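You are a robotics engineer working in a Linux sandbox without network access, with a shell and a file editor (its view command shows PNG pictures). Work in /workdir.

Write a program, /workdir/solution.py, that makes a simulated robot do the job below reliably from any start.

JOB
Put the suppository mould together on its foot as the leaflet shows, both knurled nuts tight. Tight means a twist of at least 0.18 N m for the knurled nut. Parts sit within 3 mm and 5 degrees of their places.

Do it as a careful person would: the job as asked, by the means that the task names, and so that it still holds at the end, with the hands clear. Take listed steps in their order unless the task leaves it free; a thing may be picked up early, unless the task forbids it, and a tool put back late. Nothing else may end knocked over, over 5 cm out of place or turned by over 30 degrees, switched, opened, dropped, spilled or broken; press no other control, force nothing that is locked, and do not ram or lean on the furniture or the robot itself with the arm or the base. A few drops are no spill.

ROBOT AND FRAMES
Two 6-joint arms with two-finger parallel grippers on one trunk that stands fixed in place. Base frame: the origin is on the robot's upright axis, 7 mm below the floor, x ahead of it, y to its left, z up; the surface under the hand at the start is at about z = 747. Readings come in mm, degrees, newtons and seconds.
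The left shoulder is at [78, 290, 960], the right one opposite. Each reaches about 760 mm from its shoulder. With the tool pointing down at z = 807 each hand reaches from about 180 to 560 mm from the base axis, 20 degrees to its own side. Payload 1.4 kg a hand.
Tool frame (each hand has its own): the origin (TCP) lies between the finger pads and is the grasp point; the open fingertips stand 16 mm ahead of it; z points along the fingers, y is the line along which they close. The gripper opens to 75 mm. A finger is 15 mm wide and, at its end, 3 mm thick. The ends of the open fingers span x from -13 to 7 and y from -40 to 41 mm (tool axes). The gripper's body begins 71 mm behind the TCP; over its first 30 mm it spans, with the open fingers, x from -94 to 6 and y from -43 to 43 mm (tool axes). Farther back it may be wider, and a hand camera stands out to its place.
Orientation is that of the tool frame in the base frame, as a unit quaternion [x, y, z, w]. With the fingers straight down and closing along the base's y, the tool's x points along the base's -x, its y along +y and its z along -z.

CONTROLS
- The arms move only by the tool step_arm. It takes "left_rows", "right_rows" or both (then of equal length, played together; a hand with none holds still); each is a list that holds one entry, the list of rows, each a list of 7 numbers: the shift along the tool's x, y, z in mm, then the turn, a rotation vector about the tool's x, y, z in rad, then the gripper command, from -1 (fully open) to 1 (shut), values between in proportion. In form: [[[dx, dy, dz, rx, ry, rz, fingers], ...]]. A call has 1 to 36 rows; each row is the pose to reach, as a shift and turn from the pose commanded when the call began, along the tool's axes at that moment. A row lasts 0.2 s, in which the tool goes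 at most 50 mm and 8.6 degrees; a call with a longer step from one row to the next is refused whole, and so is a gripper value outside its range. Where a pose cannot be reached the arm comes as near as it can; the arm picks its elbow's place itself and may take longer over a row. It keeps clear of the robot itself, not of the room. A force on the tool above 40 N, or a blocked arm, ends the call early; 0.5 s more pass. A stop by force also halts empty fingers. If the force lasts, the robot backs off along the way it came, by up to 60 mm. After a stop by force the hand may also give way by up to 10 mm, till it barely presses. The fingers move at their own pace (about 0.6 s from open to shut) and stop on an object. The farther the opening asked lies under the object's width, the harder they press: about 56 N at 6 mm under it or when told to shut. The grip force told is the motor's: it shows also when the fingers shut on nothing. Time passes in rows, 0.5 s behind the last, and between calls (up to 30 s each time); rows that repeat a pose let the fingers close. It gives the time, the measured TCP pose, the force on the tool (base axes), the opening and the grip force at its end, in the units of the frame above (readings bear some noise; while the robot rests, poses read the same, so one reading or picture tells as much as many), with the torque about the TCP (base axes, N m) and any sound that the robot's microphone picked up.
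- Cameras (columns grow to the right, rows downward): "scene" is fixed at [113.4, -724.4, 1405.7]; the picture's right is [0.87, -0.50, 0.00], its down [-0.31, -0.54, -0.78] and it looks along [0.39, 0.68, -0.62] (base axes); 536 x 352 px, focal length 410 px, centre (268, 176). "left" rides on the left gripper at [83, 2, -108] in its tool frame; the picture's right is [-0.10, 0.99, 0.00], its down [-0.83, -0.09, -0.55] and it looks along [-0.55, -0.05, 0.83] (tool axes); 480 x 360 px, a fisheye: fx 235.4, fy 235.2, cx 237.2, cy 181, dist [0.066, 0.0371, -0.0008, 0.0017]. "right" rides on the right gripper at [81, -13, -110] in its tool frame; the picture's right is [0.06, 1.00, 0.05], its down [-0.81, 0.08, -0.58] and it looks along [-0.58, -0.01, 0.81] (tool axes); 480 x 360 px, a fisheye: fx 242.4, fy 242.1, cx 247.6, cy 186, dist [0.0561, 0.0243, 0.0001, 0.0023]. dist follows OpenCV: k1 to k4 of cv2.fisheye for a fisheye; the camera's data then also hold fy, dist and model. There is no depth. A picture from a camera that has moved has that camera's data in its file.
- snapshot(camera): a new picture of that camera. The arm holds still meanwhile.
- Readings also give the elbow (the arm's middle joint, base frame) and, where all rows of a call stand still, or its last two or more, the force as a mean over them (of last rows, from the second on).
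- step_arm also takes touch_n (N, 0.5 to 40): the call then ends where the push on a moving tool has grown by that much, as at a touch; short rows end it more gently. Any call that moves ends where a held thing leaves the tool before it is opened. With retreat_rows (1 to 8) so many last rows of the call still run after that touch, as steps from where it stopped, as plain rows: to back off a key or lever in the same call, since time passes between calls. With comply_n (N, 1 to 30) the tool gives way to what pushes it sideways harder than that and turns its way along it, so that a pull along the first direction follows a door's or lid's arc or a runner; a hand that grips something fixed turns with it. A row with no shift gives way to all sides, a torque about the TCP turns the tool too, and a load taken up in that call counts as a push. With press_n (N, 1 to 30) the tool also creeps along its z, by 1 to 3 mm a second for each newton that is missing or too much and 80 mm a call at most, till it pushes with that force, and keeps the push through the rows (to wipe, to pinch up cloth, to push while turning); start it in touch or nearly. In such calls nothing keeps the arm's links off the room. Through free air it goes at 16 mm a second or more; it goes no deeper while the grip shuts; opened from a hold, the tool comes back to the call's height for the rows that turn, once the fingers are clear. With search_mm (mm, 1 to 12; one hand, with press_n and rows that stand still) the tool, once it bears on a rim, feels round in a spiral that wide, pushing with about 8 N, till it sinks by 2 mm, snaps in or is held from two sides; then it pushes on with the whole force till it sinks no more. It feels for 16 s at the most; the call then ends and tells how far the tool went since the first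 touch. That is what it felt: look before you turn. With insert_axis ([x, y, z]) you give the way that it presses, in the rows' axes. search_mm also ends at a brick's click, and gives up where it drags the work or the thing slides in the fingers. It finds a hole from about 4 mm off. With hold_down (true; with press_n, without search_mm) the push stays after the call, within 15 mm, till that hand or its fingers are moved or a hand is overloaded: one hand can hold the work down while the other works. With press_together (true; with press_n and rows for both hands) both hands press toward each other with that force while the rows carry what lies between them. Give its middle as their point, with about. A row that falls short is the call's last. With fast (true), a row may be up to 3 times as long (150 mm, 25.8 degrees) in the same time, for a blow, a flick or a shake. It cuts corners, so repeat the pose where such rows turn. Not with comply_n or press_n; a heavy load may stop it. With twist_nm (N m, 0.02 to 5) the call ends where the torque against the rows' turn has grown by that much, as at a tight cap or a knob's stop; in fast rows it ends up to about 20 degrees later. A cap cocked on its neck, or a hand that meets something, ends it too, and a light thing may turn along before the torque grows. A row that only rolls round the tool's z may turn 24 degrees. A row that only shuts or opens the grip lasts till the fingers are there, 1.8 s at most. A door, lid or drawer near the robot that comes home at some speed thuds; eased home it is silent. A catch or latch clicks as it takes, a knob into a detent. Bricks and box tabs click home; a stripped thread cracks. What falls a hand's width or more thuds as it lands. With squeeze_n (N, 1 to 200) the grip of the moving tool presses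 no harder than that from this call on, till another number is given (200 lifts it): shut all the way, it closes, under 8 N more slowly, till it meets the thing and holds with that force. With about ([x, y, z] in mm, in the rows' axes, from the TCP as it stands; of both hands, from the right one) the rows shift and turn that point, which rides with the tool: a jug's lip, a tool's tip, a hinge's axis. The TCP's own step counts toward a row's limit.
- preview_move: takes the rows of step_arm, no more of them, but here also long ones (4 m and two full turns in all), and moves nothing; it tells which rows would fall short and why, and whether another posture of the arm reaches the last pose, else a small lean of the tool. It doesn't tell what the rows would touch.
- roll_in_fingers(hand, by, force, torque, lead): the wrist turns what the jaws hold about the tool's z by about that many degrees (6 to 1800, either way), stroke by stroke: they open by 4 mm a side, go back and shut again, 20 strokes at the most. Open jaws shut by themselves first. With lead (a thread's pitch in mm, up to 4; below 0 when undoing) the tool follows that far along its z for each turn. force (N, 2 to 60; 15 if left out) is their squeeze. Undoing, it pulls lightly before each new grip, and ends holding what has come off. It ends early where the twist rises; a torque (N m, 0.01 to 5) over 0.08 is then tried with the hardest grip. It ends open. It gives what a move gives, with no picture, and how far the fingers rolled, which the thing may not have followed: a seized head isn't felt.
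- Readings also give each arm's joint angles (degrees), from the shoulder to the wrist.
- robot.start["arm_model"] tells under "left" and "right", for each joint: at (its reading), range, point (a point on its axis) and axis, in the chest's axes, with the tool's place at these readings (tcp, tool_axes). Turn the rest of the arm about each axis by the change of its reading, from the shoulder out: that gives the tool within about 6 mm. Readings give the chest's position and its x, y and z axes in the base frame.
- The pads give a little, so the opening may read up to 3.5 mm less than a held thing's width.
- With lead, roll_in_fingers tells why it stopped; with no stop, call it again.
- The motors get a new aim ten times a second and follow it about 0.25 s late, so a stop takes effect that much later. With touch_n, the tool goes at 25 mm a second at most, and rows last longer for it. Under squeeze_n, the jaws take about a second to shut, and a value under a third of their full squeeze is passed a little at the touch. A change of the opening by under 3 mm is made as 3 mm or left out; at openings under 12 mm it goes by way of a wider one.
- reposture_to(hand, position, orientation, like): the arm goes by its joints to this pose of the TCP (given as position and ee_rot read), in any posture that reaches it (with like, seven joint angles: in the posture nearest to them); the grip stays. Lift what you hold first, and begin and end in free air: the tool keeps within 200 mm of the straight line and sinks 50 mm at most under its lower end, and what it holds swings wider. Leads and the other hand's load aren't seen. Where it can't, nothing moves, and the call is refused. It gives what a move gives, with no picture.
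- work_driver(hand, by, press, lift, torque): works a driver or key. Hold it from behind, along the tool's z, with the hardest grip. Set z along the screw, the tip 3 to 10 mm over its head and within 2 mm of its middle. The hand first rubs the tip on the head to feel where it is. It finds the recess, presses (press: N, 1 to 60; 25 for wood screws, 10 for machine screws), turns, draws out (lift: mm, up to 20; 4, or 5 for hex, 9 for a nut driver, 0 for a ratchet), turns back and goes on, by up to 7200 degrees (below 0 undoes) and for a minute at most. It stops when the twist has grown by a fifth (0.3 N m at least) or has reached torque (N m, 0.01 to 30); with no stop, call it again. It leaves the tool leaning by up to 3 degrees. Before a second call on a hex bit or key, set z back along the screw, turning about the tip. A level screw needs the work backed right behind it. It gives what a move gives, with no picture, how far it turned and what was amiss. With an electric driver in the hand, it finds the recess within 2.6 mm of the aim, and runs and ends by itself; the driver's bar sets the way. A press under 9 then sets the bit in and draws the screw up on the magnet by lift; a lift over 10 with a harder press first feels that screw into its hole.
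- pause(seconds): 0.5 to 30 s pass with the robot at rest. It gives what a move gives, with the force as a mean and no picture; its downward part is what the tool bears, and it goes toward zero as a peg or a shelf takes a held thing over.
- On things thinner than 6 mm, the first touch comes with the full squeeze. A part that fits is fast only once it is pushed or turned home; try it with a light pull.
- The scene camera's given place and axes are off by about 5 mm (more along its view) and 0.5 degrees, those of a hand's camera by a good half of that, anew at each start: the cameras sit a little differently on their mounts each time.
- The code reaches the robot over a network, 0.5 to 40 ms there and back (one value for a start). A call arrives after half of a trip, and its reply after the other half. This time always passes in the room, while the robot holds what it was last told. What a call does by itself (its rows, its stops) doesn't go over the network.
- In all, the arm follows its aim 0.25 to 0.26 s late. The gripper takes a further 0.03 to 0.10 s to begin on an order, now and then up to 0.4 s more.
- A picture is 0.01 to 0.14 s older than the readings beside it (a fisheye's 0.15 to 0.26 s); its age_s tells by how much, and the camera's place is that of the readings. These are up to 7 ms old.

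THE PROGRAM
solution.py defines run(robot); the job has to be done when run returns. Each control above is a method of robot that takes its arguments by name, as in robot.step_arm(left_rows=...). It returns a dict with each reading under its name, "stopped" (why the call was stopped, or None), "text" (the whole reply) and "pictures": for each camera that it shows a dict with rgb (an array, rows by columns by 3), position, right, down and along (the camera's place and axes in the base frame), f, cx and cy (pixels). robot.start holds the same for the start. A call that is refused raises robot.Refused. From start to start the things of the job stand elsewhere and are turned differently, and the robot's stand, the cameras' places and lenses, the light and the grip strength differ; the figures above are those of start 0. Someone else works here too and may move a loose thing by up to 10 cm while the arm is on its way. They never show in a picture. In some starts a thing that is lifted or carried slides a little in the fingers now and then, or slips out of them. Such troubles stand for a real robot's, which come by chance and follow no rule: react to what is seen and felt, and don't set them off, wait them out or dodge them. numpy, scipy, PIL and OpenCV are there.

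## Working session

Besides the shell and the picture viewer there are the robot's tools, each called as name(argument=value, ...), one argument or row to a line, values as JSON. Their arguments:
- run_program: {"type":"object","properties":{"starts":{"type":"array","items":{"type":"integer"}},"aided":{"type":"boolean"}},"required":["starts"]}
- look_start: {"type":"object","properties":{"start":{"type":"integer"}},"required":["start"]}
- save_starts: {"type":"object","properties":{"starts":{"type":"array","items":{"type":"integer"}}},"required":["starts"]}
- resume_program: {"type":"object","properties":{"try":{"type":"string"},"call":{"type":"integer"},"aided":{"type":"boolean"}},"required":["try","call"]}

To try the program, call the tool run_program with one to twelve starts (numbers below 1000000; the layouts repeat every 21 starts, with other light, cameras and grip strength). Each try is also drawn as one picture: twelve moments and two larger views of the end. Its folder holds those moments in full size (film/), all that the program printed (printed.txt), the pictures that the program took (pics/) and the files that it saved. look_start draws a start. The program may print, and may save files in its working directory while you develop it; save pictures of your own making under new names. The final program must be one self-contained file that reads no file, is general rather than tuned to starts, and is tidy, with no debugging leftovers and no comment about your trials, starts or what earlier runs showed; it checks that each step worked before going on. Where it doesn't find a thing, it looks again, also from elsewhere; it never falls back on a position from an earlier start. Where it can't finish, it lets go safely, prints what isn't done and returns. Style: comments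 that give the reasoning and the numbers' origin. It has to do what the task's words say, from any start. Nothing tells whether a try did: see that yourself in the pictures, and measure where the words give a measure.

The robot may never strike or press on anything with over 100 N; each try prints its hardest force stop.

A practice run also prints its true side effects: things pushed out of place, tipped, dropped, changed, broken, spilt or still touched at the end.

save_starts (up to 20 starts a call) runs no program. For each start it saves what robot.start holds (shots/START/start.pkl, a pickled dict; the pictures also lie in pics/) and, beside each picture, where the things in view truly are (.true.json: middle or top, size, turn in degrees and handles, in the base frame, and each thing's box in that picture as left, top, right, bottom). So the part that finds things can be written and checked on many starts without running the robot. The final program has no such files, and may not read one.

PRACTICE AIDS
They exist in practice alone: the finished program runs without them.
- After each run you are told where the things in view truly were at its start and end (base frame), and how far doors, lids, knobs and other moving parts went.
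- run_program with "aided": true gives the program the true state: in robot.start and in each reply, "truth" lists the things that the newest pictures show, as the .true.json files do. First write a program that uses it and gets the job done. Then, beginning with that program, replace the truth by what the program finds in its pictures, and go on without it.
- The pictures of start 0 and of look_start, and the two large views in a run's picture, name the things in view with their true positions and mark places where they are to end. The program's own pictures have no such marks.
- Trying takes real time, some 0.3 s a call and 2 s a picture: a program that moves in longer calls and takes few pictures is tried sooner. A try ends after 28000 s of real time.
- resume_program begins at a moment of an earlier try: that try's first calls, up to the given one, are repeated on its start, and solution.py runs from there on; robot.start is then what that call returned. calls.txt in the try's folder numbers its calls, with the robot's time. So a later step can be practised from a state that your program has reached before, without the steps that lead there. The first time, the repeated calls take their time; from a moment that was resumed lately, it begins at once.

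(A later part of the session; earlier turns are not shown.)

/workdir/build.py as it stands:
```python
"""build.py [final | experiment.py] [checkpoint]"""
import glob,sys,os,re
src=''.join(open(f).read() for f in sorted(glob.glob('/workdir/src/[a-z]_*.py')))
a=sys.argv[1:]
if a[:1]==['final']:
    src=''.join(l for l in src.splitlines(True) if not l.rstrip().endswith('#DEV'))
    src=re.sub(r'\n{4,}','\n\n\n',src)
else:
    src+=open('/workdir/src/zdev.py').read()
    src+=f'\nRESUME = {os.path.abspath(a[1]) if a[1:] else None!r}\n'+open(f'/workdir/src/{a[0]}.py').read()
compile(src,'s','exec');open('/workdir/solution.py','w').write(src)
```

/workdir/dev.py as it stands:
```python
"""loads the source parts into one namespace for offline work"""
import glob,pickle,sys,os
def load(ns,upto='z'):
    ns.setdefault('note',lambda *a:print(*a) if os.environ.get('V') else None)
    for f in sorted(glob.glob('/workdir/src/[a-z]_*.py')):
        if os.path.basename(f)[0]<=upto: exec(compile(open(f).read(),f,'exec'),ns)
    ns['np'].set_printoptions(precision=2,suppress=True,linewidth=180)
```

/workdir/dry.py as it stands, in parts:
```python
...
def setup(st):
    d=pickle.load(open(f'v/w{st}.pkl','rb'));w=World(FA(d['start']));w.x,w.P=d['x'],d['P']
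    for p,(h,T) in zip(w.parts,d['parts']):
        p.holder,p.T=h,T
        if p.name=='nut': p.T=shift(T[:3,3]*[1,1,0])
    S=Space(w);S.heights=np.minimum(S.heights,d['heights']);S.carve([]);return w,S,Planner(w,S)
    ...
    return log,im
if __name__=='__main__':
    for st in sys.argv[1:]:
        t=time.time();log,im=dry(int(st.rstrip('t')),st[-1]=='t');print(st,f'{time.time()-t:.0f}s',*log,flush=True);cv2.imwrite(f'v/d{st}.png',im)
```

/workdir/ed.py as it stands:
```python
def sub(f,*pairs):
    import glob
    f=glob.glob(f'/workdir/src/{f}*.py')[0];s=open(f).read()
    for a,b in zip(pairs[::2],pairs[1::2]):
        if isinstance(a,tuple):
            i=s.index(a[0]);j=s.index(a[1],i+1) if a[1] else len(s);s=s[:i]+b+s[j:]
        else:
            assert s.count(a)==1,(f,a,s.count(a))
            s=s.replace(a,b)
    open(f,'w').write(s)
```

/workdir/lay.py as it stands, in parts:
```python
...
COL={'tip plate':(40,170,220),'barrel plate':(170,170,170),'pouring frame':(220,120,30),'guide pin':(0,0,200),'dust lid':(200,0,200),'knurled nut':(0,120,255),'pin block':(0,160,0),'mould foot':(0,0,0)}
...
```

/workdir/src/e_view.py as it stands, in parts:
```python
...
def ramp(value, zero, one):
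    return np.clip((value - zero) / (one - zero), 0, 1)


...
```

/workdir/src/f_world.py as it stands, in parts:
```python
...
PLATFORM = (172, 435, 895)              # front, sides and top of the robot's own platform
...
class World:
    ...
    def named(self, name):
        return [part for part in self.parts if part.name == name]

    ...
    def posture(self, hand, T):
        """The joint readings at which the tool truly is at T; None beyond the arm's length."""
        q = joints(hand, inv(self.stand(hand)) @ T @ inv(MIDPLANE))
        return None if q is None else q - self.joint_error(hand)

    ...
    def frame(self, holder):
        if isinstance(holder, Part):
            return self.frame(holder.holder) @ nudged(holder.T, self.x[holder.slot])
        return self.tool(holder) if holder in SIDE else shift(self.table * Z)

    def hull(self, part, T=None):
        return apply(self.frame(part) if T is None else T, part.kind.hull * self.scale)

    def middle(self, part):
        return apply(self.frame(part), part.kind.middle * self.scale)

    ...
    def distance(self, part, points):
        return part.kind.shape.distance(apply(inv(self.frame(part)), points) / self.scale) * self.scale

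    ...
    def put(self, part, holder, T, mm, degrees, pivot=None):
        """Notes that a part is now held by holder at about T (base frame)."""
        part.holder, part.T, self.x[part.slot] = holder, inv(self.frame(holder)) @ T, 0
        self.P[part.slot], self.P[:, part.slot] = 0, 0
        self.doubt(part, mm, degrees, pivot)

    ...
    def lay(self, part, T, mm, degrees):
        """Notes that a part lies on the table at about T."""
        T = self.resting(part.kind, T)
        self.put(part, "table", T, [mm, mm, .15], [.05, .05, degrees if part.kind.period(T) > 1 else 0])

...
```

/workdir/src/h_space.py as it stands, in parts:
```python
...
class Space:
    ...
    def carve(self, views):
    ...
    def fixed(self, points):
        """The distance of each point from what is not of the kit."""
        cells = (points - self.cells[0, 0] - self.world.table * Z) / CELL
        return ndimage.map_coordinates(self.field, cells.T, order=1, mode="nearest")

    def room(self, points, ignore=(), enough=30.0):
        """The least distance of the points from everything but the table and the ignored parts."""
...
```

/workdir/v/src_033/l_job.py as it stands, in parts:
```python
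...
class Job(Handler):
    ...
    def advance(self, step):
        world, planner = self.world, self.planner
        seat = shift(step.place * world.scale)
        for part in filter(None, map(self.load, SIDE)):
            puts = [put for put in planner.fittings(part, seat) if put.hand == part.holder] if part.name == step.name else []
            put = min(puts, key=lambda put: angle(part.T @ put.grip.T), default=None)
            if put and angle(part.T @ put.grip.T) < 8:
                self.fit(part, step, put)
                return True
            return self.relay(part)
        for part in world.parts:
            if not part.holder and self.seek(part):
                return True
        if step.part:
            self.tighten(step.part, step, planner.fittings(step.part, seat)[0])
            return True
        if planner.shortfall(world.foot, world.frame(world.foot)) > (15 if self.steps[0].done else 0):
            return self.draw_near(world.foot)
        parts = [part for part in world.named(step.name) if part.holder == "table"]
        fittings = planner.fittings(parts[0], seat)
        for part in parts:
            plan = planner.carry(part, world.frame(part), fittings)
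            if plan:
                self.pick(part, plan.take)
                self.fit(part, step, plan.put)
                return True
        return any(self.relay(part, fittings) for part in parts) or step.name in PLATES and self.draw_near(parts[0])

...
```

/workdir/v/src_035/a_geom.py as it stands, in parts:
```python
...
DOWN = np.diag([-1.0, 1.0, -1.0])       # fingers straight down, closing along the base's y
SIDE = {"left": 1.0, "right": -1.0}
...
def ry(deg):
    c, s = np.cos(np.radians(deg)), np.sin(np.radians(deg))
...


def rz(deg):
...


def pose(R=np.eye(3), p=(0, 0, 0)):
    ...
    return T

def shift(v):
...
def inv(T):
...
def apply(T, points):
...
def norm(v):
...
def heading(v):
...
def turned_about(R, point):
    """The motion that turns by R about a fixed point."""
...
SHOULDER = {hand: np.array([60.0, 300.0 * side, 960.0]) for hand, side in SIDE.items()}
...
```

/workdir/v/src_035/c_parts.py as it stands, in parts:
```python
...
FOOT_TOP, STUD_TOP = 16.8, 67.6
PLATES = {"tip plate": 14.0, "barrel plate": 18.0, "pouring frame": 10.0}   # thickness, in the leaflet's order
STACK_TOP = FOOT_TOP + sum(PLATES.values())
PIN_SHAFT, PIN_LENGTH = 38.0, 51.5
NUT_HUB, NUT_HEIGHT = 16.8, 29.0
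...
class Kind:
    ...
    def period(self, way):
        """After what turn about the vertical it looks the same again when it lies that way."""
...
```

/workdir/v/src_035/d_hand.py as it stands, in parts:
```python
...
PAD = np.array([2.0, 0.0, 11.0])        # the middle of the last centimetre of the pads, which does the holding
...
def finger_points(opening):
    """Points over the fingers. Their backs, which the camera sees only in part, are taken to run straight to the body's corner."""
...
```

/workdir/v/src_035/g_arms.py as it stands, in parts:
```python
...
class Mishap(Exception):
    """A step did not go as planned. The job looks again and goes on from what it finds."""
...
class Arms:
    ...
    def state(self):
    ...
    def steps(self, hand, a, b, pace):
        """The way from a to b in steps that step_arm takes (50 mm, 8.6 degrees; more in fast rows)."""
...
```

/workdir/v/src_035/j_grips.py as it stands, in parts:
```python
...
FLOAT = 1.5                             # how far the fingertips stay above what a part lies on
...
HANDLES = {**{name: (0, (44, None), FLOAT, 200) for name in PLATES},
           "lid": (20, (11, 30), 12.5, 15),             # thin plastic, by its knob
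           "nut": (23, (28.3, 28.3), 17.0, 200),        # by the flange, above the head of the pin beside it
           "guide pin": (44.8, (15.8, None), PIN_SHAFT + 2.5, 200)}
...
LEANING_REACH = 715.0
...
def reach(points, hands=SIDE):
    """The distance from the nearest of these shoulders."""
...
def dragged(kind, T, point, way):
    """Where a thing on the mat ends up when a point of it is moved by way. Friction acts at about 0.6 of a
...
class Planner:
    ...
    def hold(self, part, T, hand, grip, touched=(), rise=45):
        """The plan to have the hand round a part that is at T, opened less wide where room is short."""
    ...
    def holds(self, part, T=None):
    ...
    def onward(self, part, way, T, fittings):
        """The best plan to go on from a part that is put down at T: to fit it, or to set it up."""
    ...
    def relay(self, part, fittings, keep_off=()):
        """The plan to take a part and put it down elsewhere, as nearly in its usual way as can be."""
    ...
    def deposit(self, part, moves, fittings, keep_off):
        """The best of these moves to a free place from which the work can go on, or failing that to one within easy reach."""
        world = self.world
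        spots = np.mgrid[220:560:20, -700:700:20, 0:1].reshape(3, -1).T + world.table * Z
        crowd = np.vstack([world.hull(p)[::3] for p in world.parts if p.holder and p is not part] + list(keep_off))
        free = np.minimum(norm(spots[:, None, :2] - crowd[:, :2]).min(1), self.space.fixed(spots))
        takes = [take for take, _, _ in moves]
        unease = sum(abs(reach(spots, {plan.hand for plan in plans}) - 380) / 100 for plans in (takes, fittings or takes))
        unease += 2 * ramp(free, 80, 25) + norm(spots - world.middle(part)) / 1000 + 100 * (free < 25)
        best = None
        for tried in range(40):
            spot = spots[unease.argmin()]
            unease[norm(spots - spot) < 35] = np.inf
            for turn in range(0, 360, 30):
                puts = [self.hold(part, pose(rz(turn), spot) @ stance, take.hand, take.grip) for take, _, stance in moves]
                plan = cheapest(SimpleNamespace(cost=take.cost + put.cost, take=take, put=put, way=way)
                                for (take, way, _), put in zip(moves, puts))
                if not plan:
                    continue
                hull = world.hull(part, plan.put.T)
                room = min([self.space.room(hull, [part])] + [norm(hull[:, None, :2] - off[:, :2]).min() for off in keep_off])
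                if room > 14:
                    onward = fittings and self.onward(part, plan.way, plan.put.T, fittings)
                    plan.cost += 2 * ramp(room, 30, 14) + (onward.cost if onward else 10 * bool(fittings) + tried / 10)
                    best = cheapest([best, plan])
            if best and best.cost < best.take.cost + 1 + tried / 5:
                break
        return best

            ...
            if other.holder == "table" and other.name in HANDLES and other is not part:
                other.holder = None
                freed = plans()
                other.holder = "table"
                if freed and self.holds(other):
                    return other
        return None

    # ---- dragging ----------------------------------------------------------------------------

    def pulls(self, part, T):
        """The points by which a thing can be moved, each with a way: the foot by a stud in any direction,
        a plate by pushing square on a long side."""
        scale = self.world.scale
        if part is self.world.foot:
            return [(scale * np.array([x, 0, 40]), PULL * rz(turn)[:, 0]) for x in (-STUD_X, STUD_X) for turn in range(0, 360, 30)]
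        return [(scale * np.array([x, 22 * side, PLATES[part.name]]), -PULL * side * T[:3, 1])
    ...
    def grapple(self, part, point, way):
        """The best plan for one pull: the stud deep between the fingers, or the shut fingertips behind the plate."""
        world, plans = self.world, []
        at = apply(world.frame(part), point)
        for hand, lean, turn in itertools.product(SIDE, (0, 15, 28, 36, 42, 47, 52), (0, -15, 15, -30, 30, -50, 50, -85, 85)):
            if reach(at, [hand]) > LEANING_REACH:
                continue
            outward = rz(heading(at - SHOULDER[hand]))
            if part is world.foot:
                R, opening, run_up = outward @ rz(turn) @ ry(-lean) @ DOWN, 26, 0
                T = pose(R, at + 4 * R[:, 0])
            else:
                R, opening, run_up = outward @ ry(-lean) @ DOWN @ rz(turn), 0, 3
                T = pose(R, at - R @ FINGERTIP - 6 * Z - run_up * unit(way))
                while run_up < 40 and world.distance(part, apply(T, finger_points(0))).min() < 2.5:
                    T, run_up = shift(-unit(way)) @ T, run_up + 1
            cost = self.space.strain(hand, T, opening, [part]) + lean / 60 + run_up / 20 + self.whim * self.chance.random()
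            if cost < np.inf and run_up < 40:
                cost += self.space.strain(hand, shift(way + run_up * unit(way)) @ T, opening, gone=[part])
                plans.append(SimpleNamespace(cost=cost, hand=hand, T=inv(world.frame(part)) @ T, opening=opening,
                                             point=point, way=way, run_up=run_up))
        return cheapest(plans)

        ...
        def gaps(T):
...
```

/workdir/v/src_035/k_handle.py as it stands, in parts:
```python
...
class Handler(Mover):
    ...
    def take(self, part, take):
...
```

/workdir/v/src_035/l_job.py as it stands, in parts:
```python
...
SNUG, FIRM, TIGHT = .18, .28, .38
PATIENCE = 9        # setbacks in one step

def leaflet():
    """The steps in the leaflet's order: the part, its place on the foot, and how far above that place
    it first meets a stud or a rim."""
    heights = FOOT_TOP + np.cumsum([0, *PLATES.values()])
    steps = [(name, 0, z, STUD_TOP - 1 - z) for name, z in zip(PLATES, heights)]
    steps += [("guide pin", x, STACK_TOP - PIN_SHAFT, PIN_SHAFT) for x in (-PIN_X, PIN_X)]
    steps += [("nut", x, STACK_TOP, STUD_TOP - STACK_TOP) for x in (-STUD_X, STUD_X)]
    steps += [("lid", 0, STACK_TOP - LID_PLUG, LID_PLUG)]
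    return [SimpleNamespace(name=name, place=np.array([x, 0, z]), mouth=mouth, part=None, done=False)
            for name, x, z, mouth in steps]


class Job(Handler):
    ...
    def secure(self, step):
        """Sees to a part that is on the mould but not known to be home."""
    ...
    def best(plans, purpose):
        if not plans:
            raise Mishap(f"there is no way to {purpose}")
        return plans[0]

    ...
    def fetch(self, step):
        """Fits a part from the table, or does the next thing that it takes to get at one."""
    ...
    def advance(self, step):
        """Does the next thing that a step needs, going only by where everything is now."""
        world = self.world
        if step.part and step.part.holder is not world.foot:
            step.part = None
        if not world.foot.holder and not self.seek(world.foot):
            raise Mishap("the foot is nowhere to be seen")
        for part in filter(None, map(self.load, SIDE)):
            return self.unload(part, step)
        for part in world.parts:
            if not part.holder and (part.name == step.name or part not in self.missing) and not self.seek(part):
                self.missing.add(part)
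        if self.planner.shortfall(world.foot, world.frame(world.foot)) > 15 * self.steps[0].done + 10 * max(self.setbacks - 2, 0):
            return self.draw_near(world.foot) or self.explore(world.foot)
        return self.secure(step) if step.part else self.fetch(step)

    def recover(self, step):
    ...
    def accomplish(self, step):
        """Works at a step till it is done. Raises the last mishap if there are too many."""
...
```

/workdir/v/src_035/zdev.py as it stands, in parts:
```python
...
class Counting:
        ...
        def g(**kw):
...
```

```bash
cd /workdir && export OMP_NUM_THREADS=1 OPENBLAS_NUM_THREADS=1 && python3 - <<'E'
from ed import sub
sub('j_','''        unease += 2 * ramp(free, 80, 25) + norm(spots - world.middle(part)) / 1000 + 100 * (free < 25)
''','''        unease += 2 * ramp(free, 80, 25) + norm(spots - world.middle(part)) / 1000 + 100 * (free < 25)
        unease += 2 * ramp(self.space.fixed(spots), 150, 60)     # what is moved from there can still be taken
''',
'''                    plan.cost += 2 * ramp(room, 30, 14) + (onward''','''                    plan.cost += 2 * ramp(room, 30, 14) + ramp(self.space.fixed(hull).min(), 110, 30)
                    plan.cost += (onward''',
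'(onward.cost if onward else 10 * bool(fittings) + tried / 10)','onward.cost if onward else 10 * bool(fittings) + tried / 10',
'''    # ---- dragging''','''    def shut_in(self):
        """A small part that can be taken now, but hardly once the plates are on the foot."""
        world = self.world
        plates = [(plate, plate.holder, plate.T) for name in PLATES for plate in world.named(name)]
        loose = [part for part in world.parts if part.holder == "table" and part.name in HANDLES.keys() - PLATES.keys()]
        for (plate, _, _), z in zip(plates, PLATE_LEVELS):
            plate.holder, plate.T = world.foot, shift(z * world.scale * Z)
        later = [min((hold.cost for hold in self.holds(part)), default=np.inf) for part in loose]
        for plate, holder, T in plates:
            plate.holder, plate.T = holder, T
        return next((part for part, cost in zip(loose, later) if cost > 2 and any(hold.cost < cost - .5 for hold in self.holds(part))), None)

    # ---- dragging''',
'''        for hand, lean, turn in itertools.product(SIDE, (0, 15, 28, 36, 42, 47, 52), (0, -15, 15, -30, 30, -50, 50, -85, 85)):
            if reach(at, [hand]) > LEANING_REACH:
                continue
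            outward = rz(heading(at - SHOULDER[hand]))
''','''        for hand, lean, turn in itertools.product(SIDE, (0, 15, 28, 36, 42, 47, 52), (0, -15, 15, -30, 30, -50, 50, -85, 85)):
            if reach(at, [hand]) > LEANING_REACH:
                continue
            outward = rz(180 if at[0] < PLATFORM[0] + 70 else heading(at - SHOULDER[hand]))    # or in under the platform's edge
''')
sub('c_','''STACK_TOP = FOOT_TOP + sum(PLATES.values())
''','''*PLATE_LEVELS, STACK_TOP = FOOT_TOP + np.cumsum([0, *PLATES.values()])
''')
sub('l_','''    heights = FOOT_TOP + np.cumsum([0, *PLATES.values()])
''','','zip(PLATES, heights)','zip(PLATES, PLATE_LEVELS)','PATIENCE = 9        #','PATIENCE = 12       #',
'''        return self.secure(step) if step.part else self.fetch(step)
''','''        if step.part:
            return self.secure(step)
        early = step is self.steps[0] and self.setbacks < 2 and self.planner.shut_in()
        return early and self.relay(early) or self.fetch(step)
''')
E
cat > dry2.py <<'E'
"""the real step logic with mocked motions and random disturbances: dry2.py seed layouts"""
from dev import *
import time
load(globals(),'l')
LOG=[]
def note(*a):
    if a[0]=='MISHAP': LOG.append('!'+a[1].replace('there is no ','no ').replace('the ',''))
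def checkpoint(*a): pass
class Dry(Job):
    def __init__(s,st,seed):
        d=pickle.load(open(f'v/w{st}.pkl','rb'));super().__init__(SimpleNamespace(start=d['start'],Refused=KeyError));w=s.world;w.x,w.P=d['x'],d['P']
        s.r=np.random.default_rng([st,seed]);w.x[0]=s.r.uniform(.96,1.04)
        for p,(h,T) in zip(w.parts,d['parts']):
            p.holder,p.T=h,T
            if p.name=='nut': p.T=shift(T[:3,3]*[1,1,0])
        # the parts swap places from start to start
        pl=w.parts[1:4];Ts=[p.T for p in pl]
        for p,i in zip(pl,s.r.permutation(3)): p.T=Ts[i]
        for p in w.parts: w.lay(p,shift(s.r.normal(0,3,3))@w.frame(p),1,1)
        s.space.heights=np.minimum(s.space.heights,d['heights']);s.space.carve([]);s.when=s.r.integers(0,9,2);s.n=0
    def scatter(s,p,centre,far,turn):
        w=s.world
        for _ in range(200):
            m=w.middle(p);T=shift((centre-m+rz(s.r.uniform(0,360))[:,0]*s.r.uniform(.4,1)*far)*[1,1,0])@turned_about(rz(s.r.uniform(-turn,turn)),m)@w.frame(p)
            h=w.hull(p,T)
            if h[:,0].min()>165 and s.space.room(h[h[:,0]>190] if (h[:,0]>190).any() else h+30*X,[p])>6 and all(p.kind.shape.distance(apply(inv(T),w.hull(o))).min()>5 for o in w.parts if o is not p):
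                w.lay(p,T,1,1);return
    def pick(s,p,take):
        w=s.world;s.n+=1
        if s.n-1==s.when[0]: s.scatter(p,w.middle(p),100,20);raise Mishap('moved%s'%w.middle(p)[:2].round())
        if s.n-1==s.when[1]: s.scatter(p,w.middle(p)+s.r.random()*(w.middle(w.foot)-w.middle(p)),120 if p.kind.round else 70,180);raise Mishap('slip%s'%w.middle(p)[:2].round())
        w.state[take.hand].q=w.posture(take.hand,w.frame(p)@take.grip.T);w.put(p,take.hand,w.frame(p),1,1);p.grip=take.grip
    def set_down(s,p,put): s.world.lay(p,put.T,1,1);LOG.append(f'R{p.name[:3]}')
    def fit(s,p,step,put): s.world.put(p,s.world.foot,put.T,1,1);step.part,step.done=p,True;LOG.append(p.name[0].upper())
    def pull(s,p,d):
        w=s.world;T=dragged(p.kind,w.frame(p),d.point,d.way*s.r.uniform(.85,1.1));w.lay(p,turned_about(rz(s.r.normal(0,3)),apply(T,d.point))@T,1,1);LOG.append(p.name[0])
    def recover(s,step): pass
    def explore(s,p): s.setbacks+=3;raise Mishap('no way '+p.name+str(s.world.middle(p)[:2].round()))
def dry(st,seed):
    J=Dry(st,seed);LOG.clear()
    try:
        for step in J.steps: J.accomplish(step)
    except Mishap: LOG.append('FAILED')
    return J
if __name__=='__main__':
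  for seed in map(int,sys.argv[1].split(',')):
    for st in map(int,sys.argv[2:] or range(21)):
        t=time.time();dry(st,seed);print(seed,st,f'{time.time()-t:.0f}s',*[k for k,_ in itertools.groupby(LOG,lambda a:a if a[0]=='!' else object())and zip(LOG,LOG)],flush=True)
E
sed -i 's/\*\[k for k,_ in itertools.groupby.*zip(LOG,LOG)\]/*LOG/' dry2.py
(timeout 560 python3 dry2.py 1,3 > v/d1.txt 2>&1 &) ; timeout 560 python3 dry2.py 2,4 > v/d2.txt 2>&1; cat v/d1.txt v/d2.txt | wc -l; head -8 v/d1.txt | cut -c1-170; grep -h -E "no way|FAIL|Error" v/d1.txt v/d2.txt | cut -c1-230
```

```text
48
1 0 19s Rgui Rnut f f f f t t t t T b !moved[629. 210.] Rbar !slip[292. -91.] Rbar B Rpou P Rgui G Rgui G N N L
1 1 36s Rgui Rlid f f f f f !moved[ 361. -213.] f T !slip[ 564. -103.] Rnut b b b b b b b Rbar B P Rgui G Rgui G Rnut N Rnut N L
1 2 37s Rgui !moved[ 474. -255.] Rlid f f f f f f f f f Rtip T Rbar B p p p P G Rgui G N Rnut N L
1 3 28s Rlid f f Rnut f f f f f Rtip T !slip[501.  19.] b !moved[571. -34.] Rbar B P Rgui G Rgui G N N L
1 4 18s Rpou f f f f f f t Rtip T B P !slip[429. 154.] Rgui G !no way guide pin[429. 154.] !no way guide pin[429. 154.] !no way guide pin[429. 154.] !no way guide pin[429
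1 5 25s Rlid Rbar f f f f f f f Rtip T B !slip[478. 112.] !moved[400.  75.] Rpou P Rgui G Rgui G N N L
1 6 16s !slip[ 473. -380.] Rgui f f f f !moved[ 675. -382.] t t T Rbar B Rpou P Rgui G Rgui G N N L
1 7 27s !slip[ 499. -134.] Rnut Rlid f f f f f f f T B P Rgui !moved[527. 313.] Rgui G Rgui G N Rnut N L
1 4 18s Rpou f f f f f f t Rtip T B P !slip[429. 154.] Rgui G !no way guide pin[429. 154.] !no way guide pin[429. 154.] !no way guide pin[429. 154.] !no way guide pin[429. 154.] FAILED
2 13 15s Rnut Rgui f f f !slip[561. 165.] Rtip !moved[428. 249.] Rtip T B P Rgui G !no way guide pin[ 625. -249.] !no way guide pin[ 625. -249.] !no way guide pin[ 625. -249.] !no way guide pin[ 625. -249.] FAILED
2 14 30s Rnut f Rgui f f f f f Rtip !moved[301.  82.] T b b !slip[ 533. -208.] B P Rgui G Rgui G N !no way nut[ 384. -210.] !no way nut[ 384. -210.] !no way nut[ 384. -210.] !no way nut[ 384. -210.] FAILED
```

```bash
cd /workdir && export OMP_NUM_THREADS=1 OPENBLAS_NUM_THREADS=1 && cat > t19.py <<'E'
from dry2 import *
import lay
ims=[]
for a in sys.argv[1:]:
    seed,st=map(int,a.split(':'));J=dry(st,seed);w=J.world;print(*LOG[-8:-3])
    step=next((s for s in J.steps if not s.done),J.steps[-1]);c=np.mean([w.middle(p) for p in w.named(step.name) if p.holder=='table'] or [w.middle(w.foot)],0)
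    px=lambda p:(int(240+c[1]-p[1]),int(240+c[0]-p[0]))
    im=np.full((480,480,3),255,np.uint8);g=np.mgrid[0:480,0:480].reshape(2,-1).T;f=J.space.fixed(np.c_[c[0]+240-g[:,0],c[1]+240-g[:,1],np.full(len(g),w.table)]).reshape(480,480);im[f<0]=200
    for p in w.parts: cv2.drawContours(im,[cv2.convexHull(np.array([px(a) for a in w.hull(p)]))],0,[v for k,v in lay.COL.items() if p.name in k][0],-1)
    ims.append(im)
cv2.imwrite('v/m.png',np.hstack(ims))
E
python3 t19.py 1:4 2:13 2:14
```

```text
!slip[429. 154.] Rgui G !no way guide pin[429. 154.] !no way guide pin[429. 154.]
P Rgui G !no way guide pin[ 625. -249.] !no way guide pin[ 625. -249.]
Rgui G N !no way nut[ 384. -210.] !no way nut[ 384. -210.]
```

View /workdir/v/m.png

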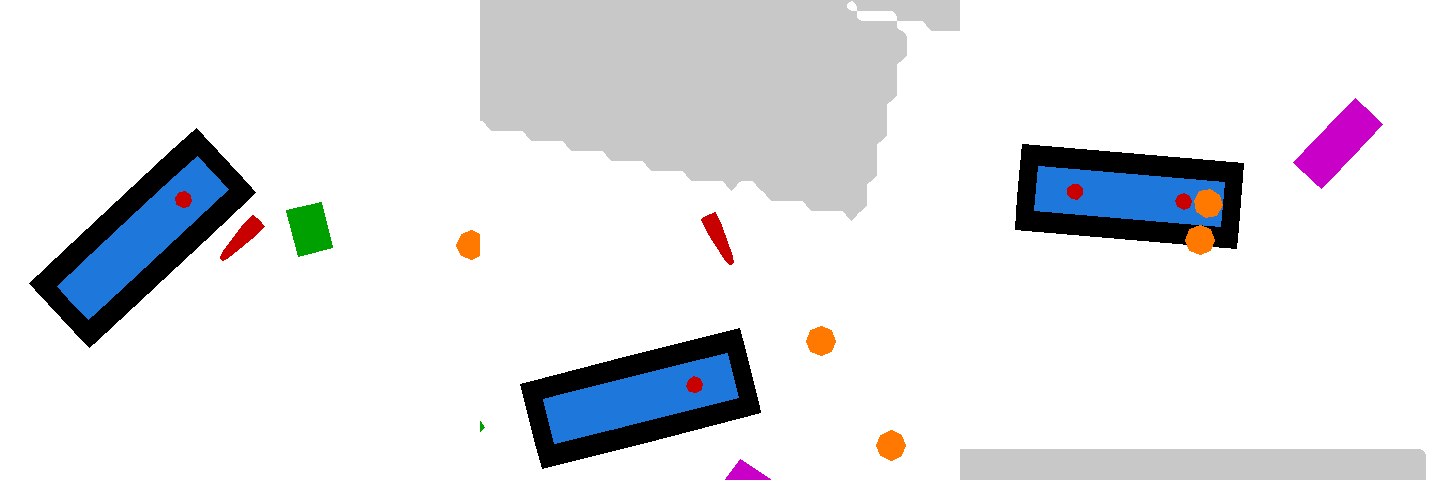

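```bash
cd /workdir && for f in runs/03[2-5]*/notes.txt; do grep -A12 -E "pick .* -?(35|22) " $f | grep -E "pick|shut|in hand|MISHAP" | head -8 | sed "s|^|${f:5:11} |; s/  */ /g" | cut -c1-120; done | head -30; grep -h "pick.*guide" runs/035*/notes.txt | awk '{print $6,$7}' | sort | uniq -c | tr '\n' ';'
```

```text
034_start3/ 307 pick left guide pin 20 35 way 0
034_start3/ 315 shut 17.70 15.33
034_start3/ 316 in hand [-0.08 0.47 -1.04] [0.48 0.1 0.92]
035_start53 232 pick left guide pin 36 35 way 0
035_start53 239 shut 17.80 15.64
035_start53 240 in hand [ 2.24 -0.61 1.93] [ 0.28 0.04 -0.01]
     17 -30 0;     14 0 0;      2 10 0;      3 20 0;      1 30 0;      1 36 35;
```

```bash
cd /workdir && export OMP_NUM_THREADS=1 OPENBLAS_NUM_THREADS=1 && python3 - <<'E'
from ed import sub
sub('j_',('    askew = (kind.period','def suits'),'''    askew = (kind.period(lying) == 360) * (22 if kind.name == "nut" else 35)    # what lies on its side is also held aslant
    handles = [(height, widths, skew, abs(skew) / 12) for skew in {0, -askew, askew}]
    if kind.name == "guide pin" and askew:
        handles += [(SHAFT_HANDLE, (7.5, None), skew, 3 + abs(skew) / 12) for skew in (0, -25, 25)]
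    found = []
    for turn, (height, widths, skew, cost), lean in itertools.product(turns, handles, (0, 10, 20, 30, 36, 41, -15, -30)):
        if height == SHAFT_HANDLE and (turn, lean) == (0, -30):       # the fingers' backs would meet on the head
            continue
        R = rz(turn + skew) @ ry(-lean) @ DOWN
        p = apply(lying, height * scale * Z) - R @ PAD
        p[2] = (lowest * scale if lying[2, 2] > .9 else FLOAT) + max(lean / 60, -lean / 25) - (finger_points(0) @ R[2]).min()
        p[2] -= FLOAT * (height == SHAFT_HANDLE)
        found.append(SimpleNamespace(T=inv(lying) @ pose(R, p), way=way, lean=lean, skew=skew, squeeze=squeeze, cost=cost,
                                     width=scale * widths[1 if widths[1] and turn % 180 else 0]))
    return found


''','''IN_MOULD = -1 ''','''SHAFT_HANDLE = 14.0         # from its tip, where a pin is taken whose head is hemmed in
IN_MOULD = -1 ''',
'or not grip.skew and grip.T[2, 0]','or not grip.cost and grip.T[2, 0]',
'cost += abs(grip.lean) / 60 + abs(grip.skew) / 12 + self.whim','cost += abs(grip.lean) / 60 + grip.cost + self.whim',
'np.minimum(gaps(start) - 1, 14), min(','np.clip(gaps(start) - 1, 5, 14), min(')
E
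(timeout 570 python3 dry2.py 1,5,6 4 13 14 > v/d1.txt 2>&1 &) ; timeout 570 python3 dry2.py 2,7,8 13 14 4 > v/d2.txt 2>&1; sleep 20; cat v/d1.txt v/d2.txt | cut -c1-200
```

```text
1 4 20s Rpou f f f f f f t Rtip T B P !slip[429. 154.] Rgui G !moved[ 419. -197.] Rgui G N Rnut N Rlid L
1 13 15s Rgui f f Rlid f T B !slip[540. -88.] P !moved[235.  -0.] Rgui G Rgui G N N L
1 14 33s Rnut f !slip[ 449. -110.] Rgui f f f f f t t t T !moved[302. 170.] Rbar B P G Rgui G N N L
5 4 17s Rbar f f f f f Rtip f !slip[324.  45.] T B p Rpou !moved[224. -35.] p P Rgui G Rgui G N Rnut N Rlid L
5 13 12s Rnut Rgui f f f T B P Rgui !slip[310. -31.] Rgui !moved[365.  41.] Rgui G Rgui G N N L
5 14 27s Rnut Rgui f f f f !moved[ 518. -436.] f f t t T Rbar B Rpou P G Rgui G N N L
6 4 18s Rpou f Rtip f f f f T b !moved[ 668. -122.] b Rbar B !slip[459. 387.] P Rgui G Rgui G Rnut N Rnut N Rlid L
6 13 15s Rlid f f f f T B Rpou P G Rgui !slip[336. -49.] !moved[413. -42.] Rgui G N N L
6 14 31s !moved[ 521. -170.] Rnut f f f f f f f Rtip T b b B Rpou P G !slip[ 558. -194.] Rgui G N N L
2 13 15s Rnut Rgui f f f !slip[561. 165.] Rtip !moved[428. 249.] Rtip T B P Rgui G Rgui G N N L
2 14 26s Rnut f Rgui f f f f f Rtip !moved[301.  82.] T b b !slip[ 549. -208.] B P G Rgui G N N L
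2 4 18s Rbar f Rtip f f f f T B p Rpou !slip[320. -20.] !moved[252.  10.] Rpou P Rgui G Rgui G N Rnut N Rlid L
7 13 22s Rgui !slip[ 434. -136.] Rlid f f f f f Rtip T B P G !moved[ 560. -277.] Rgui G N N L
7 14 28s Rnut f f Rnut f f f f t t T B !moved[358. 292.] P !slip[248. -84.] G Rgui G N N L
7 4 18s Rbar f f f f f f t Rtip T B P !slip[327. 275.] G Rgui !moved[410.  13.] Rgui G Rnut N Rnut N Rlid L
8 13 17s f f !moved[406. -40.] !slip[328.   1.] f f T B Rpou P Rgui G Rgui G N N L
8 14 27s Rnut f f f f f f f T b b B P Rgui G Rgui !moved[413. 325.] G N N L
8 4 19s Rtip f f Rpou f f f f !moved[386. 508.] !slip[386. 508.] Rtip T b Rbar B P Rgui G Rgui G Rnut N Rnut N Rlid L
```

```bash
cd /workdir && export OMP_NUM_THREADS=1 OPENBLAS_NUM_THREADS=1 && (timeout 570 python3 dry2.py 9,11 > v/d1.txt 2>&1 &) ; cd /workdir; export OMP_NUM_THREADS=1 OPENBLAS_NUM_THREADS=1; timeout 570 python3 dry2.py 10,12 > v/d2.txt 2>&1; cat v/d1.txt v/d2.txt | wc -l; grep -h -E "no way|FAIL|Error" v/d1.txt v/d2.txt | cut -c1-200
```

```text
48
11 0 48s Rgui Rnut f f f f Rtip T b Rbar !moved[350. 232.] Rbar B p p !slip[ 652. -148.] !no way pouring frame[ 652. -148.] !no way pouring frame[ 652. -148.] !no way pouring frame[ 652. -148.] FAILED
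```

```bash
cd /workdir && export OMP_NUM_THREADS=1 OPENBLAS_NUM_THREADS=1; (python3 off.py $(seq 0 2 20) > v/o1.txt 2>&1 &) ; python3 off.py $(seq 1 2 20) > v/o2.txt 2>&1; sleep 30; cat v/o1.txt v/o2.txt | sed 's/  */ /g' | cut -c1-130; python3 build.py x0
```

```text
0 18s scale +0.004 z +0.7 off [-7.02 -5.19] rms 1.5 seen 77 missed 
2 19s scale +0.003 z +1.3 off [-3.14 -2.68] rms 1.4 seen 77 missed 
4 18s scale +0.004 z +1.2 off [-1.04 -3.31] rms 1.2 seen 80 missed 
6 22s scale +0.003 z -1.9 off [ 0.11 -0.82] rms 0.8 seen 78 missed 
8 20s scale +0.002 z +0.5 off [8.23 0.91] rms 0.8 seen 85 missed 
10 20s scale +0.001 z +1.8 off [-4.81 3.64] rms 1.1 seen 78 missed 
12 21s scale -0.001 z +0.5 off [-6.26 1.92] rms 0.7 seen 80 missed 
14 20s scale +0.003 z +1.8 off [-6.2 2.33] rms 1.0 seen 76 missed 
16 19s scale +0.005 z +1.9 off [ 0.46 -0.73] rms 0.5 seen 83 missed 
18 18s scale +0.006 z -0.7 off [-3.63 0.05] rms 1.0 seen 79 missed 
20 18s scale +0.003 z +0.7 off [ 2.46 -1.15] rms 0.7 seen 79 missed 
1 19s scale +0.003 z -0.7 off [-0.12 -2.88] rms 1.4 seen 75 missed 
3 18s scale +0.002 z +1.4 off [-2.08 -0.08] rms 0.9 seen 83 missed 
5 21s scale +0.002 z +2.8 off [4.38 2. ] rms 0.7 seen 80 missed 
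7 19s scale +0.004 z +1.4 off [-3.04 -1.24] rms 0.9 seen 75 missed 
9 19s scale +0.004 z +2.6 off [ 5.36 -2.03] rms 0.6 seen 80 missed 
11 20s scale +0.004 z +1.1 off [-3.11 -3.26] rms 1.6 seen 75 missed 
13 19s scale +0.004 z +1.9 off [-4.95 0.7 ] rms 0.6 seen 76 missed 
15 20s scale +0.005 z -2.2 off [-0.94 -6.47] rms 1.8 seen 74 missed 
17 17s scale +0.004 z -1.2 off [-2.99 -6.86] rms 2.2 seen 71 missed 
19 18s scale +0.001 z +1.5 off [5.84 1.12] rms 0.7 seen 75 missed 
```

run_program(
  starts=[43,47,49,51,54,55,58,61,62],
  aided=true,
)

```text
start 43: the program ran to its end; ended at 2061 s after 742 calls; force stops 0; side effects: none; picture: runs/036_start43/film.png
truly, at the start (base frame, mm): tip plate middle [409.0, -367.0, 746.0], turned 97.0 degrees; barrel plate middle [560.0, 231.0, 748.0], turned -138.0 degrees; pouring frame middle [326.0, 46.0, 744.0], turned 117.0 degrees; guide pin middle [419.0, -158.0, 745.0], turned 64.0 degrees; guide pin middle [482.0, -229.0, 745.0], turned 93.0 degrees; dust lid middle [557.0, -309.0, 752.0], turned 79.0 degrees; knurled nut middle [684.0, -165.0, 754.0], turned -68.0 degrees; knurled nut middle [659.0, 62.0, 754.0], turned -148.0 degrees; pin block middle [484.0, -39.0, 756.0], turned -72.0 degrees; mould foot middle [606.0, -113.0, 774.0], turned -96.0 degrees
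truly, at the end (base frame, mm): tip plate middle [490.0, -226.0, 763.0], turned 96.0 degrees; barrel plate middle [490.0, -225.0, 780.0], turned -84.0 degrees; pouring frame middle [489.0, -225.0, 795.0], turned 96.0 degrees; guide pin middle [495.0, -282.0, 787.0], turned 44.0 degrees; guide pin middle [484.0, -170.0, 787.0], turned 24.0 degrees; dust lid middle [489.0, -226.0, 807.0], turned 96.0 degrees; knurled nut middle [482.0, -145.0, 815.0], turned 141.0 degrees; knurled nut middle [498.0, -307.0, 815.0], turned 61.0 degrees; mould foot middle [490.0, -226.0, 774.0], turned -84.0 degrees
The mould is together and both nuts are tight.
2113 1

start 47: the program ran to its end; ended at 2136 s after 742 calls; force stops 0; side effects: none; picture: runs/036_start47/film.png
truly, at the start (base frame, mm): tip plate middle [374.0, -188.0, 739.0], turned -170.0 degrees; barrel plate middle [429.0, 267.0, 741.0], turned -88.0 degrees; pouring frame middle [596.0, 181.0, 737.0], turned 94.0 degrees; guide pin middle [348.0, 37.0, 739.0], turned 101.0 degrees; guide pin middle [427.0, -269.0, 739.0], turned 8.0 degrees; dust lid middle [576.0, -303.0, 745.0], turned 112.0 degrees; knurled nut middle [398.0, -38.0, 747.0], turned 133.0 degrees; knurled nut middle [393.0, -111.0, 747.0], turned 148.0 degrees; pin block middle [466.0, -10.0, 778.0], turned 111.0 degrees; mould foot middle [600.0, -100.0, 767.0], turned -71.0 degrees
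truly, at the end (base frame, mm): tip plate middle [472.0, -225.0, 757.0], turned -90.0 degrees; barrel plate middle [472.0, -225.0, 773.0], turned -90.0 degrees; pouring frame middle [472.0, -224.0, 787.0], turned 90.0 degrees; guide pin middle [472.0, -169.0, 780.0], turned 46.0 degrees; guide pin middle [472.0, -280.0, 780.0], turned 75.0 degrees; dust lid middle [472.0, -224.0, 800.0], turned 90.0 degrees; knurled nut middle [472.0, -305.0, 807.0], turned 59.0 degrees; knurled nut middle [473.0, -145.0, 807.0], turned 116.0 degrees; mould foot middle [473.0, -225.0, 767.0], turned -90.0 degrees
The mould is together and both nuts are tight.
2273 1

start 49: the program ran to its end; ended at 1847 s after 660 calls; force stops 0; side effects: none; picture: runs/036_start49/film.png
truly, at the start (base frame, mm): tip plate middle [428.0, -321.0, 755.0], turned -167.0 degrees; barrel plate middle [402.0, 257.0, 757.0], turned -103.0 degrees; pouring frame middle [569.0, 304.0, 753.0], turned 122.0 degrees; guide pin middle [315.0, -61.0, 754.0], turned -46.0 degrees; guide pin middle [527.0, 225.0, 754.0], turned -134.0 degrees; dust lid middle [427.0, -246.0, 760.0], turned 169.0 degrees; knurled nut middle [601.0, -238.0, 762.0], turned 93.0 degrees; knurled nut middle [459.0, -101.0, 762.0], turned 151.0 degrees; pin block middle [495.0, 85.0, 770.0], turned -111.0 degrees; mould foot middle [569.0, 5.0, 781.0], turned -107.0 degrees
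truly, at the end (base frame, mm): tip plate middle [415.0, -126.0, 771.0], turned -108.0 degrees; barrel plate middle [416.0, -125.0, 787.0], turned 72.0 degrees; pouring frame middle [416.0, -125.0, 801.0], turned 72.0 degrees; guide pin middle [399.0, -176.0, 794.0], turned 27.0 degrees; guide pin middle [432.0, -74.0, 794.0], turned 17.0 degrees; dust lid middle [415.0, -125.0, 813.0], turned -108.0 degrees; knurled nut middle [440.0, -52.0, 820.0], turned 137.0 degrees; knurled nut middle [392.0, -199.0, 820.0], turned -158.0 degrees; mould foot middle [416.0, -125.0, 781.0], turned -108.0 degrees
The mould is together and both nuts are tight.
1939 0

start 51: the program ran to its end; ended at 2106 s after 731 calls; force stops 0; side effects: none; picture: runs/036_start51/film.png
truly, at the start (base frame, mm): tip plate middle [431.0, -291.0, 747.0], turned -161.0 degrees; barrel plate middle [513.0, 179.0, 749.0], turned -25.0 degrees; pouring frame middle [566.0, 315.0, 745.0], turned -126.0 degrees; guide pin middle [444.0, -7.0, 746.0], turned -164.0 degrees; guide pin middle [334.0, 75.0, 746.0], turned 19.0 degrees; dust lid middle [595.0, -312.0, 753.0], turned 53.0 degrees; knurled nut middle [440.0, -121.0, 755.0], turned 177.0 degrees; knurled nut middle [382.0, -57.0, 755.0], turned -124.0 degrees; pin block middle [451.0, 67.0, 757.0], turned -102.0 degrees; mould foot middle [568.0, -68.0, 775.0], turned -105.0 degrees
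truly, at the end (base frame, mm): tip plate middle [450.0, -223.0, 764.0], turned -111.0 degrees; barrel plate middle [450.0, -222.0, 781.0], turned -111.0 degrees; pouring frame middle [450.0, -222.0, 796.0], turned 69.0 degrees; guide pin middle [470.0, -170.0, 788.0], turned -95.0 degrees; guide pin middle [429.0, -274.0, 788.0], turned 58.0 degrees; dust lid middle [450.0, -222.0, 808.0], turned 69.0 degrees; knurled nut middle [480.0, -147.0, 816.0], turned -60.0 degrees; knurled nut middle [421.0, -298.0, 816.0], turned -83.0 degrees; mould foot middle [451.0, -222.0, 775.0], turned -111.0 degrees
The mould is together and both nuts are tight.
2160 0

start 54: the program ran to its end; ended at 2345 s after 776 calls; force stops 0; side effects: none; picture: runs/036_start54/film.png
truly, at the start (base frame, mm): tip plate middle [353.0, 78.0, 756.0], turned -83.0 degrees; barrel plate middle [563.0, -298.0, 758.0], turned 5.0 degrees; pouring frame middle [498.0, 152.0, 754.0], turned 173.0 degrees; guide pin middle [510.0, 254.0, 755.0], turned -18.0 degrees; guide pin middle [437.0, -142.0, 755.0], turned 52.0 degrees; dust lid middle [438.0, -403.0, 762.0], turned 6.0 degrees; knurled nut middle [420.0, -179.0, 763.0], turned -170.0 degrees; knurled nut middle [344.0, -170.0, 763.0], turned -20.0 degrees; pin block middle [437.0, -3.0, 766.0], turned -79.0 degrees; mould foot middle [563.0, -134.0, 782.0], turned -90.0 degrees
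truly, at the end (base frame, mm): tip plate middle [464.0, -225.0, 773.0], turned -105.0 degrees; barrel plate middle [464.0, -225.0, 788.0], turned 74.0 degrees; pouring frame middle [464.0, -226.0, 802.0], turned 74.0 degrees; guide pin middle [450.0, -277.0, 795.0], turned 71.0 degrees; guide pin middle [478.0, -174.0, 795.0], turned -1.0 degrees; dust lid middle [464.0, -226.0, 814.0], turned 75.0 degrees; knurled nut middle [444.0, -300.0, 822.0], turned 72.0 degrees; knurled nut middle [485.0, -151.0, 822.0], turned -34.0 degrees; mould foot middle [464.0, -226.0, 782.0], turned -105.0 degrees
The mould is together and both nuts are tight.
2916 3

start 55: the program ran to its end; ended at 1747 s after 613 calls; force stops 0; side effects: none; picture: runs/036_start55/film.png
truly, at the start (base frame, mm): tip plate middle [572.0, 146.0, 744.0], turned -161.0 degrees; barrel plate middle [580.0, -392.0, 746.0], turned -93.0 degrees; pouring frame middle [381.0, 140.0, 742.0], turned 27.0 degrees; guide pin middle [631.0, -247.0, 744.0], turned 122.0 degrees; guide pin middle [399.0, -105.0, 744.0], turned -84.0 degrees; dust lid middle [362.0, -259.0, 750.0], turned 145.0 degrees; knurled nut middle [535.0, -271.0, 751.0], turned -97.0 degrees; knurled nut middle [529.0, -348.0, 751.0], turned -94.0 degrees; pin block middle [463.0, 31.0, 754.0], turned -140.0 degrees; mould foot middle [530.0, -119.0, 770.0], turned -98.0 degrees; wash bottle middle [665.0, -627.0, 845.0], turned -104.0 degrees
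truly, at the end (base frame, mm): tip plate middle [442.0, -188.0, 760.0], turned 63.0 degrees; barrel plate middle [442.0, -187.0, 776.0], turned 63.0 degrees; pouring frame middle [442.0, -187.0, 789.0], turned 63.0 degrees; guide pin middle [465.0, -141.0, 783.0], turned 78.0 degrees; guide pin middle [418.0, -234.0, 783.0], turned -14.0 degrees; dust lid middle [441.0, -187.0, 801.0], turned 63.0 degrees; knurled nut middle [408.0, -255.0, 808.0], turned -28.0 degrees; knurled nut middle [476.0, -121.0, 808.0], turned -10.0 degrees; mould foot middle [442.0, -188.0, 770.0], turned -117.0 degrees
The mould is together and both nuts are tight.
1828 3

start 58: the program ran to its end; ended at 1881 s after 680 calls; force stops 0; side effects: none; picture: runs/036_start58/film.png
truly, at the start (base frame, mm): tip plate middle [599.0, -192.0, 746.0], turned 119.0 degrees; barrel plate middle [391.0, 265.0, 748.0], turned -134.0 degrees; pouring frame middle [564.0, 306.0, 744.0], turned 95.0 degrees; guide pin middle [461.0, 79.0, 745.0], turned -41.0 degrees; guide pin middle [509.0, 251.0, 745.0], turned -158.0 degrees; dust lid middle [431.0, -133.0, 752.0], turned -19.0 degrees; knurled nut middle [407.0, 10.0, 753.0], turned -21.0 degrees; knurled nut middle [349.0, 108.0, 753.0], turned -39.0 degrees; pin block middle [418.0, 154.0, 756.0], turned -82.0 degrees; mould foot middle [534.0, 66.0, 772.0], turned -101.0 degrees
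truly, at the end (base frame, mm): tip plate middle [399.0, -135.0, 762.0], turned -128.0 degrees; barrel plate middle [398.0, -135.0, 778.0], turned -128.0 degrees; pouring frame middle [399.0, -134.0, 791.0], turned 52.0 degrees; guide pin middle [367.0, -176.0, 785.0], turned 53.0 degrees; guide pin middle [430.0, -93.0, 785.0], turned -11.0 degrees; dust lid middle [399.0, -134.0, 803.0], turned -127.0 degrees; knurled nut middle [445.0, -75.0, 810.0], turned -24.0 degrees; knurled nut middle [353.0, -195.0, 810.0], turned 5.0 degrees; pin block middle [418.0, 154.0, 756.0], turned -82.0 degrees; mould foot middle [399.0, -135.0, 772.0], turned -128.0 degrees
The mould is together and both nuts are tight.
1983 2

start 61: the program ran to its end; ended at 2178 s after 728 calls; force stops 0; side effects: none; picture: runs/036_start61/film.png
truly, at the start (base frame, mm): tip plate middle [296.0, 81.0, 744.0], turned -38.0 degrees; barrel plate middle [624.0, -311.0, 746.0], turned 131.0 degrees; pouring frame middle [528.0, 150.0, 742.0], turned -108.0 degrees; guide pin middle [442.0, -108.0, 743.0], turned -171.0 degrees; guide pin middle [469.0, -242.0, 743.0], turned 60.0 degrees; dust lid middle [374.0, -171.0, 750.0], turned -145.0 degrees; knurled nut middle [616.0, -153.0, 751.0], turned -139.0 degrees; knurled nut middle [479.0, -364.0, 751.0], turned 14.0 degrees; pin block middle [433.0, 21.0, 754.0], turned -87.0 degrees; mould foot middle [540.0, -76.0, 771.0], turned -88.0 degrees
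truly, at the end (base frame, mm): tip plate middle [444.0, -192.0, 761.0], turned -104.0 degrees; barrel plate middle [443.0, -192.0, 777.0], turned -104.0 degrees; pouring frame middle [443.0, -192.0, 792.0], turned -104.0 degrees; guide pin middle [457.0, -138.0, 785.0], turned -24.0 degrees; guide pin middle [430.0, -246.0, 785.0], turned -179.0 degrees; dust lid middle [444.0, -192.0, 804.0], turned -104.0 degrees; knurled nut middle [463.0, -115.0, 812.0], turned 128.0 degrees; knurled nut middle [425.0, -269.0, 812.0], turned 31.0 degrees; mould foot middle [444.0, -192.0, 771.0], turned -104.0 degrees
The mould is together and both nuts are tight.
2269 0

start 62: the program ran to its end; ended at 2258 s after 774 calls; force stops 0; side effects: none; picture: runs/036_start62/film.png
truly, at the start (base frame, mm): tip plate middle [579.0, 167.0, 746.0], turned 76.0 degrees; barrel plate middle [664.0, -385.0, 748.0], turned 117.0 degrees; pouring frame middle [424.0, 163.0, 744.0], turned 104.0 degrees; guide pin middle [511.0, -196.0, 746.0], turned -41.0 degrees; guide pin middle [374.0, -92.0, 746.0], turned -23.0 degrees; dust lid middle [533.0, -334.0, 752.0], turned -127.0 degrees; knurled nut middle [444.0, -267.0, 754.0], turned -174.0 degrees; knurled nut middle [498.0, -151.0, 754.0], turned 171.0 degrees; pin block middle [463.0, -7.0, 756.0], turned -122.0 degrees; mould foot middle [627.0, -132.0, 773.0], turned -75.0 degrees
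truly, at the end (base frame, mm): tip plate middle [467.0, -238.0, 763.0], turned -103.0 degrees; barrel plate middle [467.0, -237.0, 779.0], turned -103.0 degrees; pouring frame middle [467.0, -237.0, 792.0], turned 77.0 degrees; guide pin middle [455.0, -289.0, 786.0], turned -178.0 degrees; guide pin middle [479.0, -185.0, 786.0], turned 26.0 degrees; dust lid middle [466.0, -236.0, 804.0], turned -103.0 degrees; knurled nut middle [451.0, -312.0, 812.0], turned 131.0 degrees; knurled nut middle [484.0, -163.0, 812.0], turned -171.0 degrees; mould foot middle [467.0, -237.0, 773.0], turned -103.0 degrees; scrap tray middle [408.0, 771.0, 753.0], turned -81.0 degrees
The mould is together and both nuts are tight.
2207 0
```

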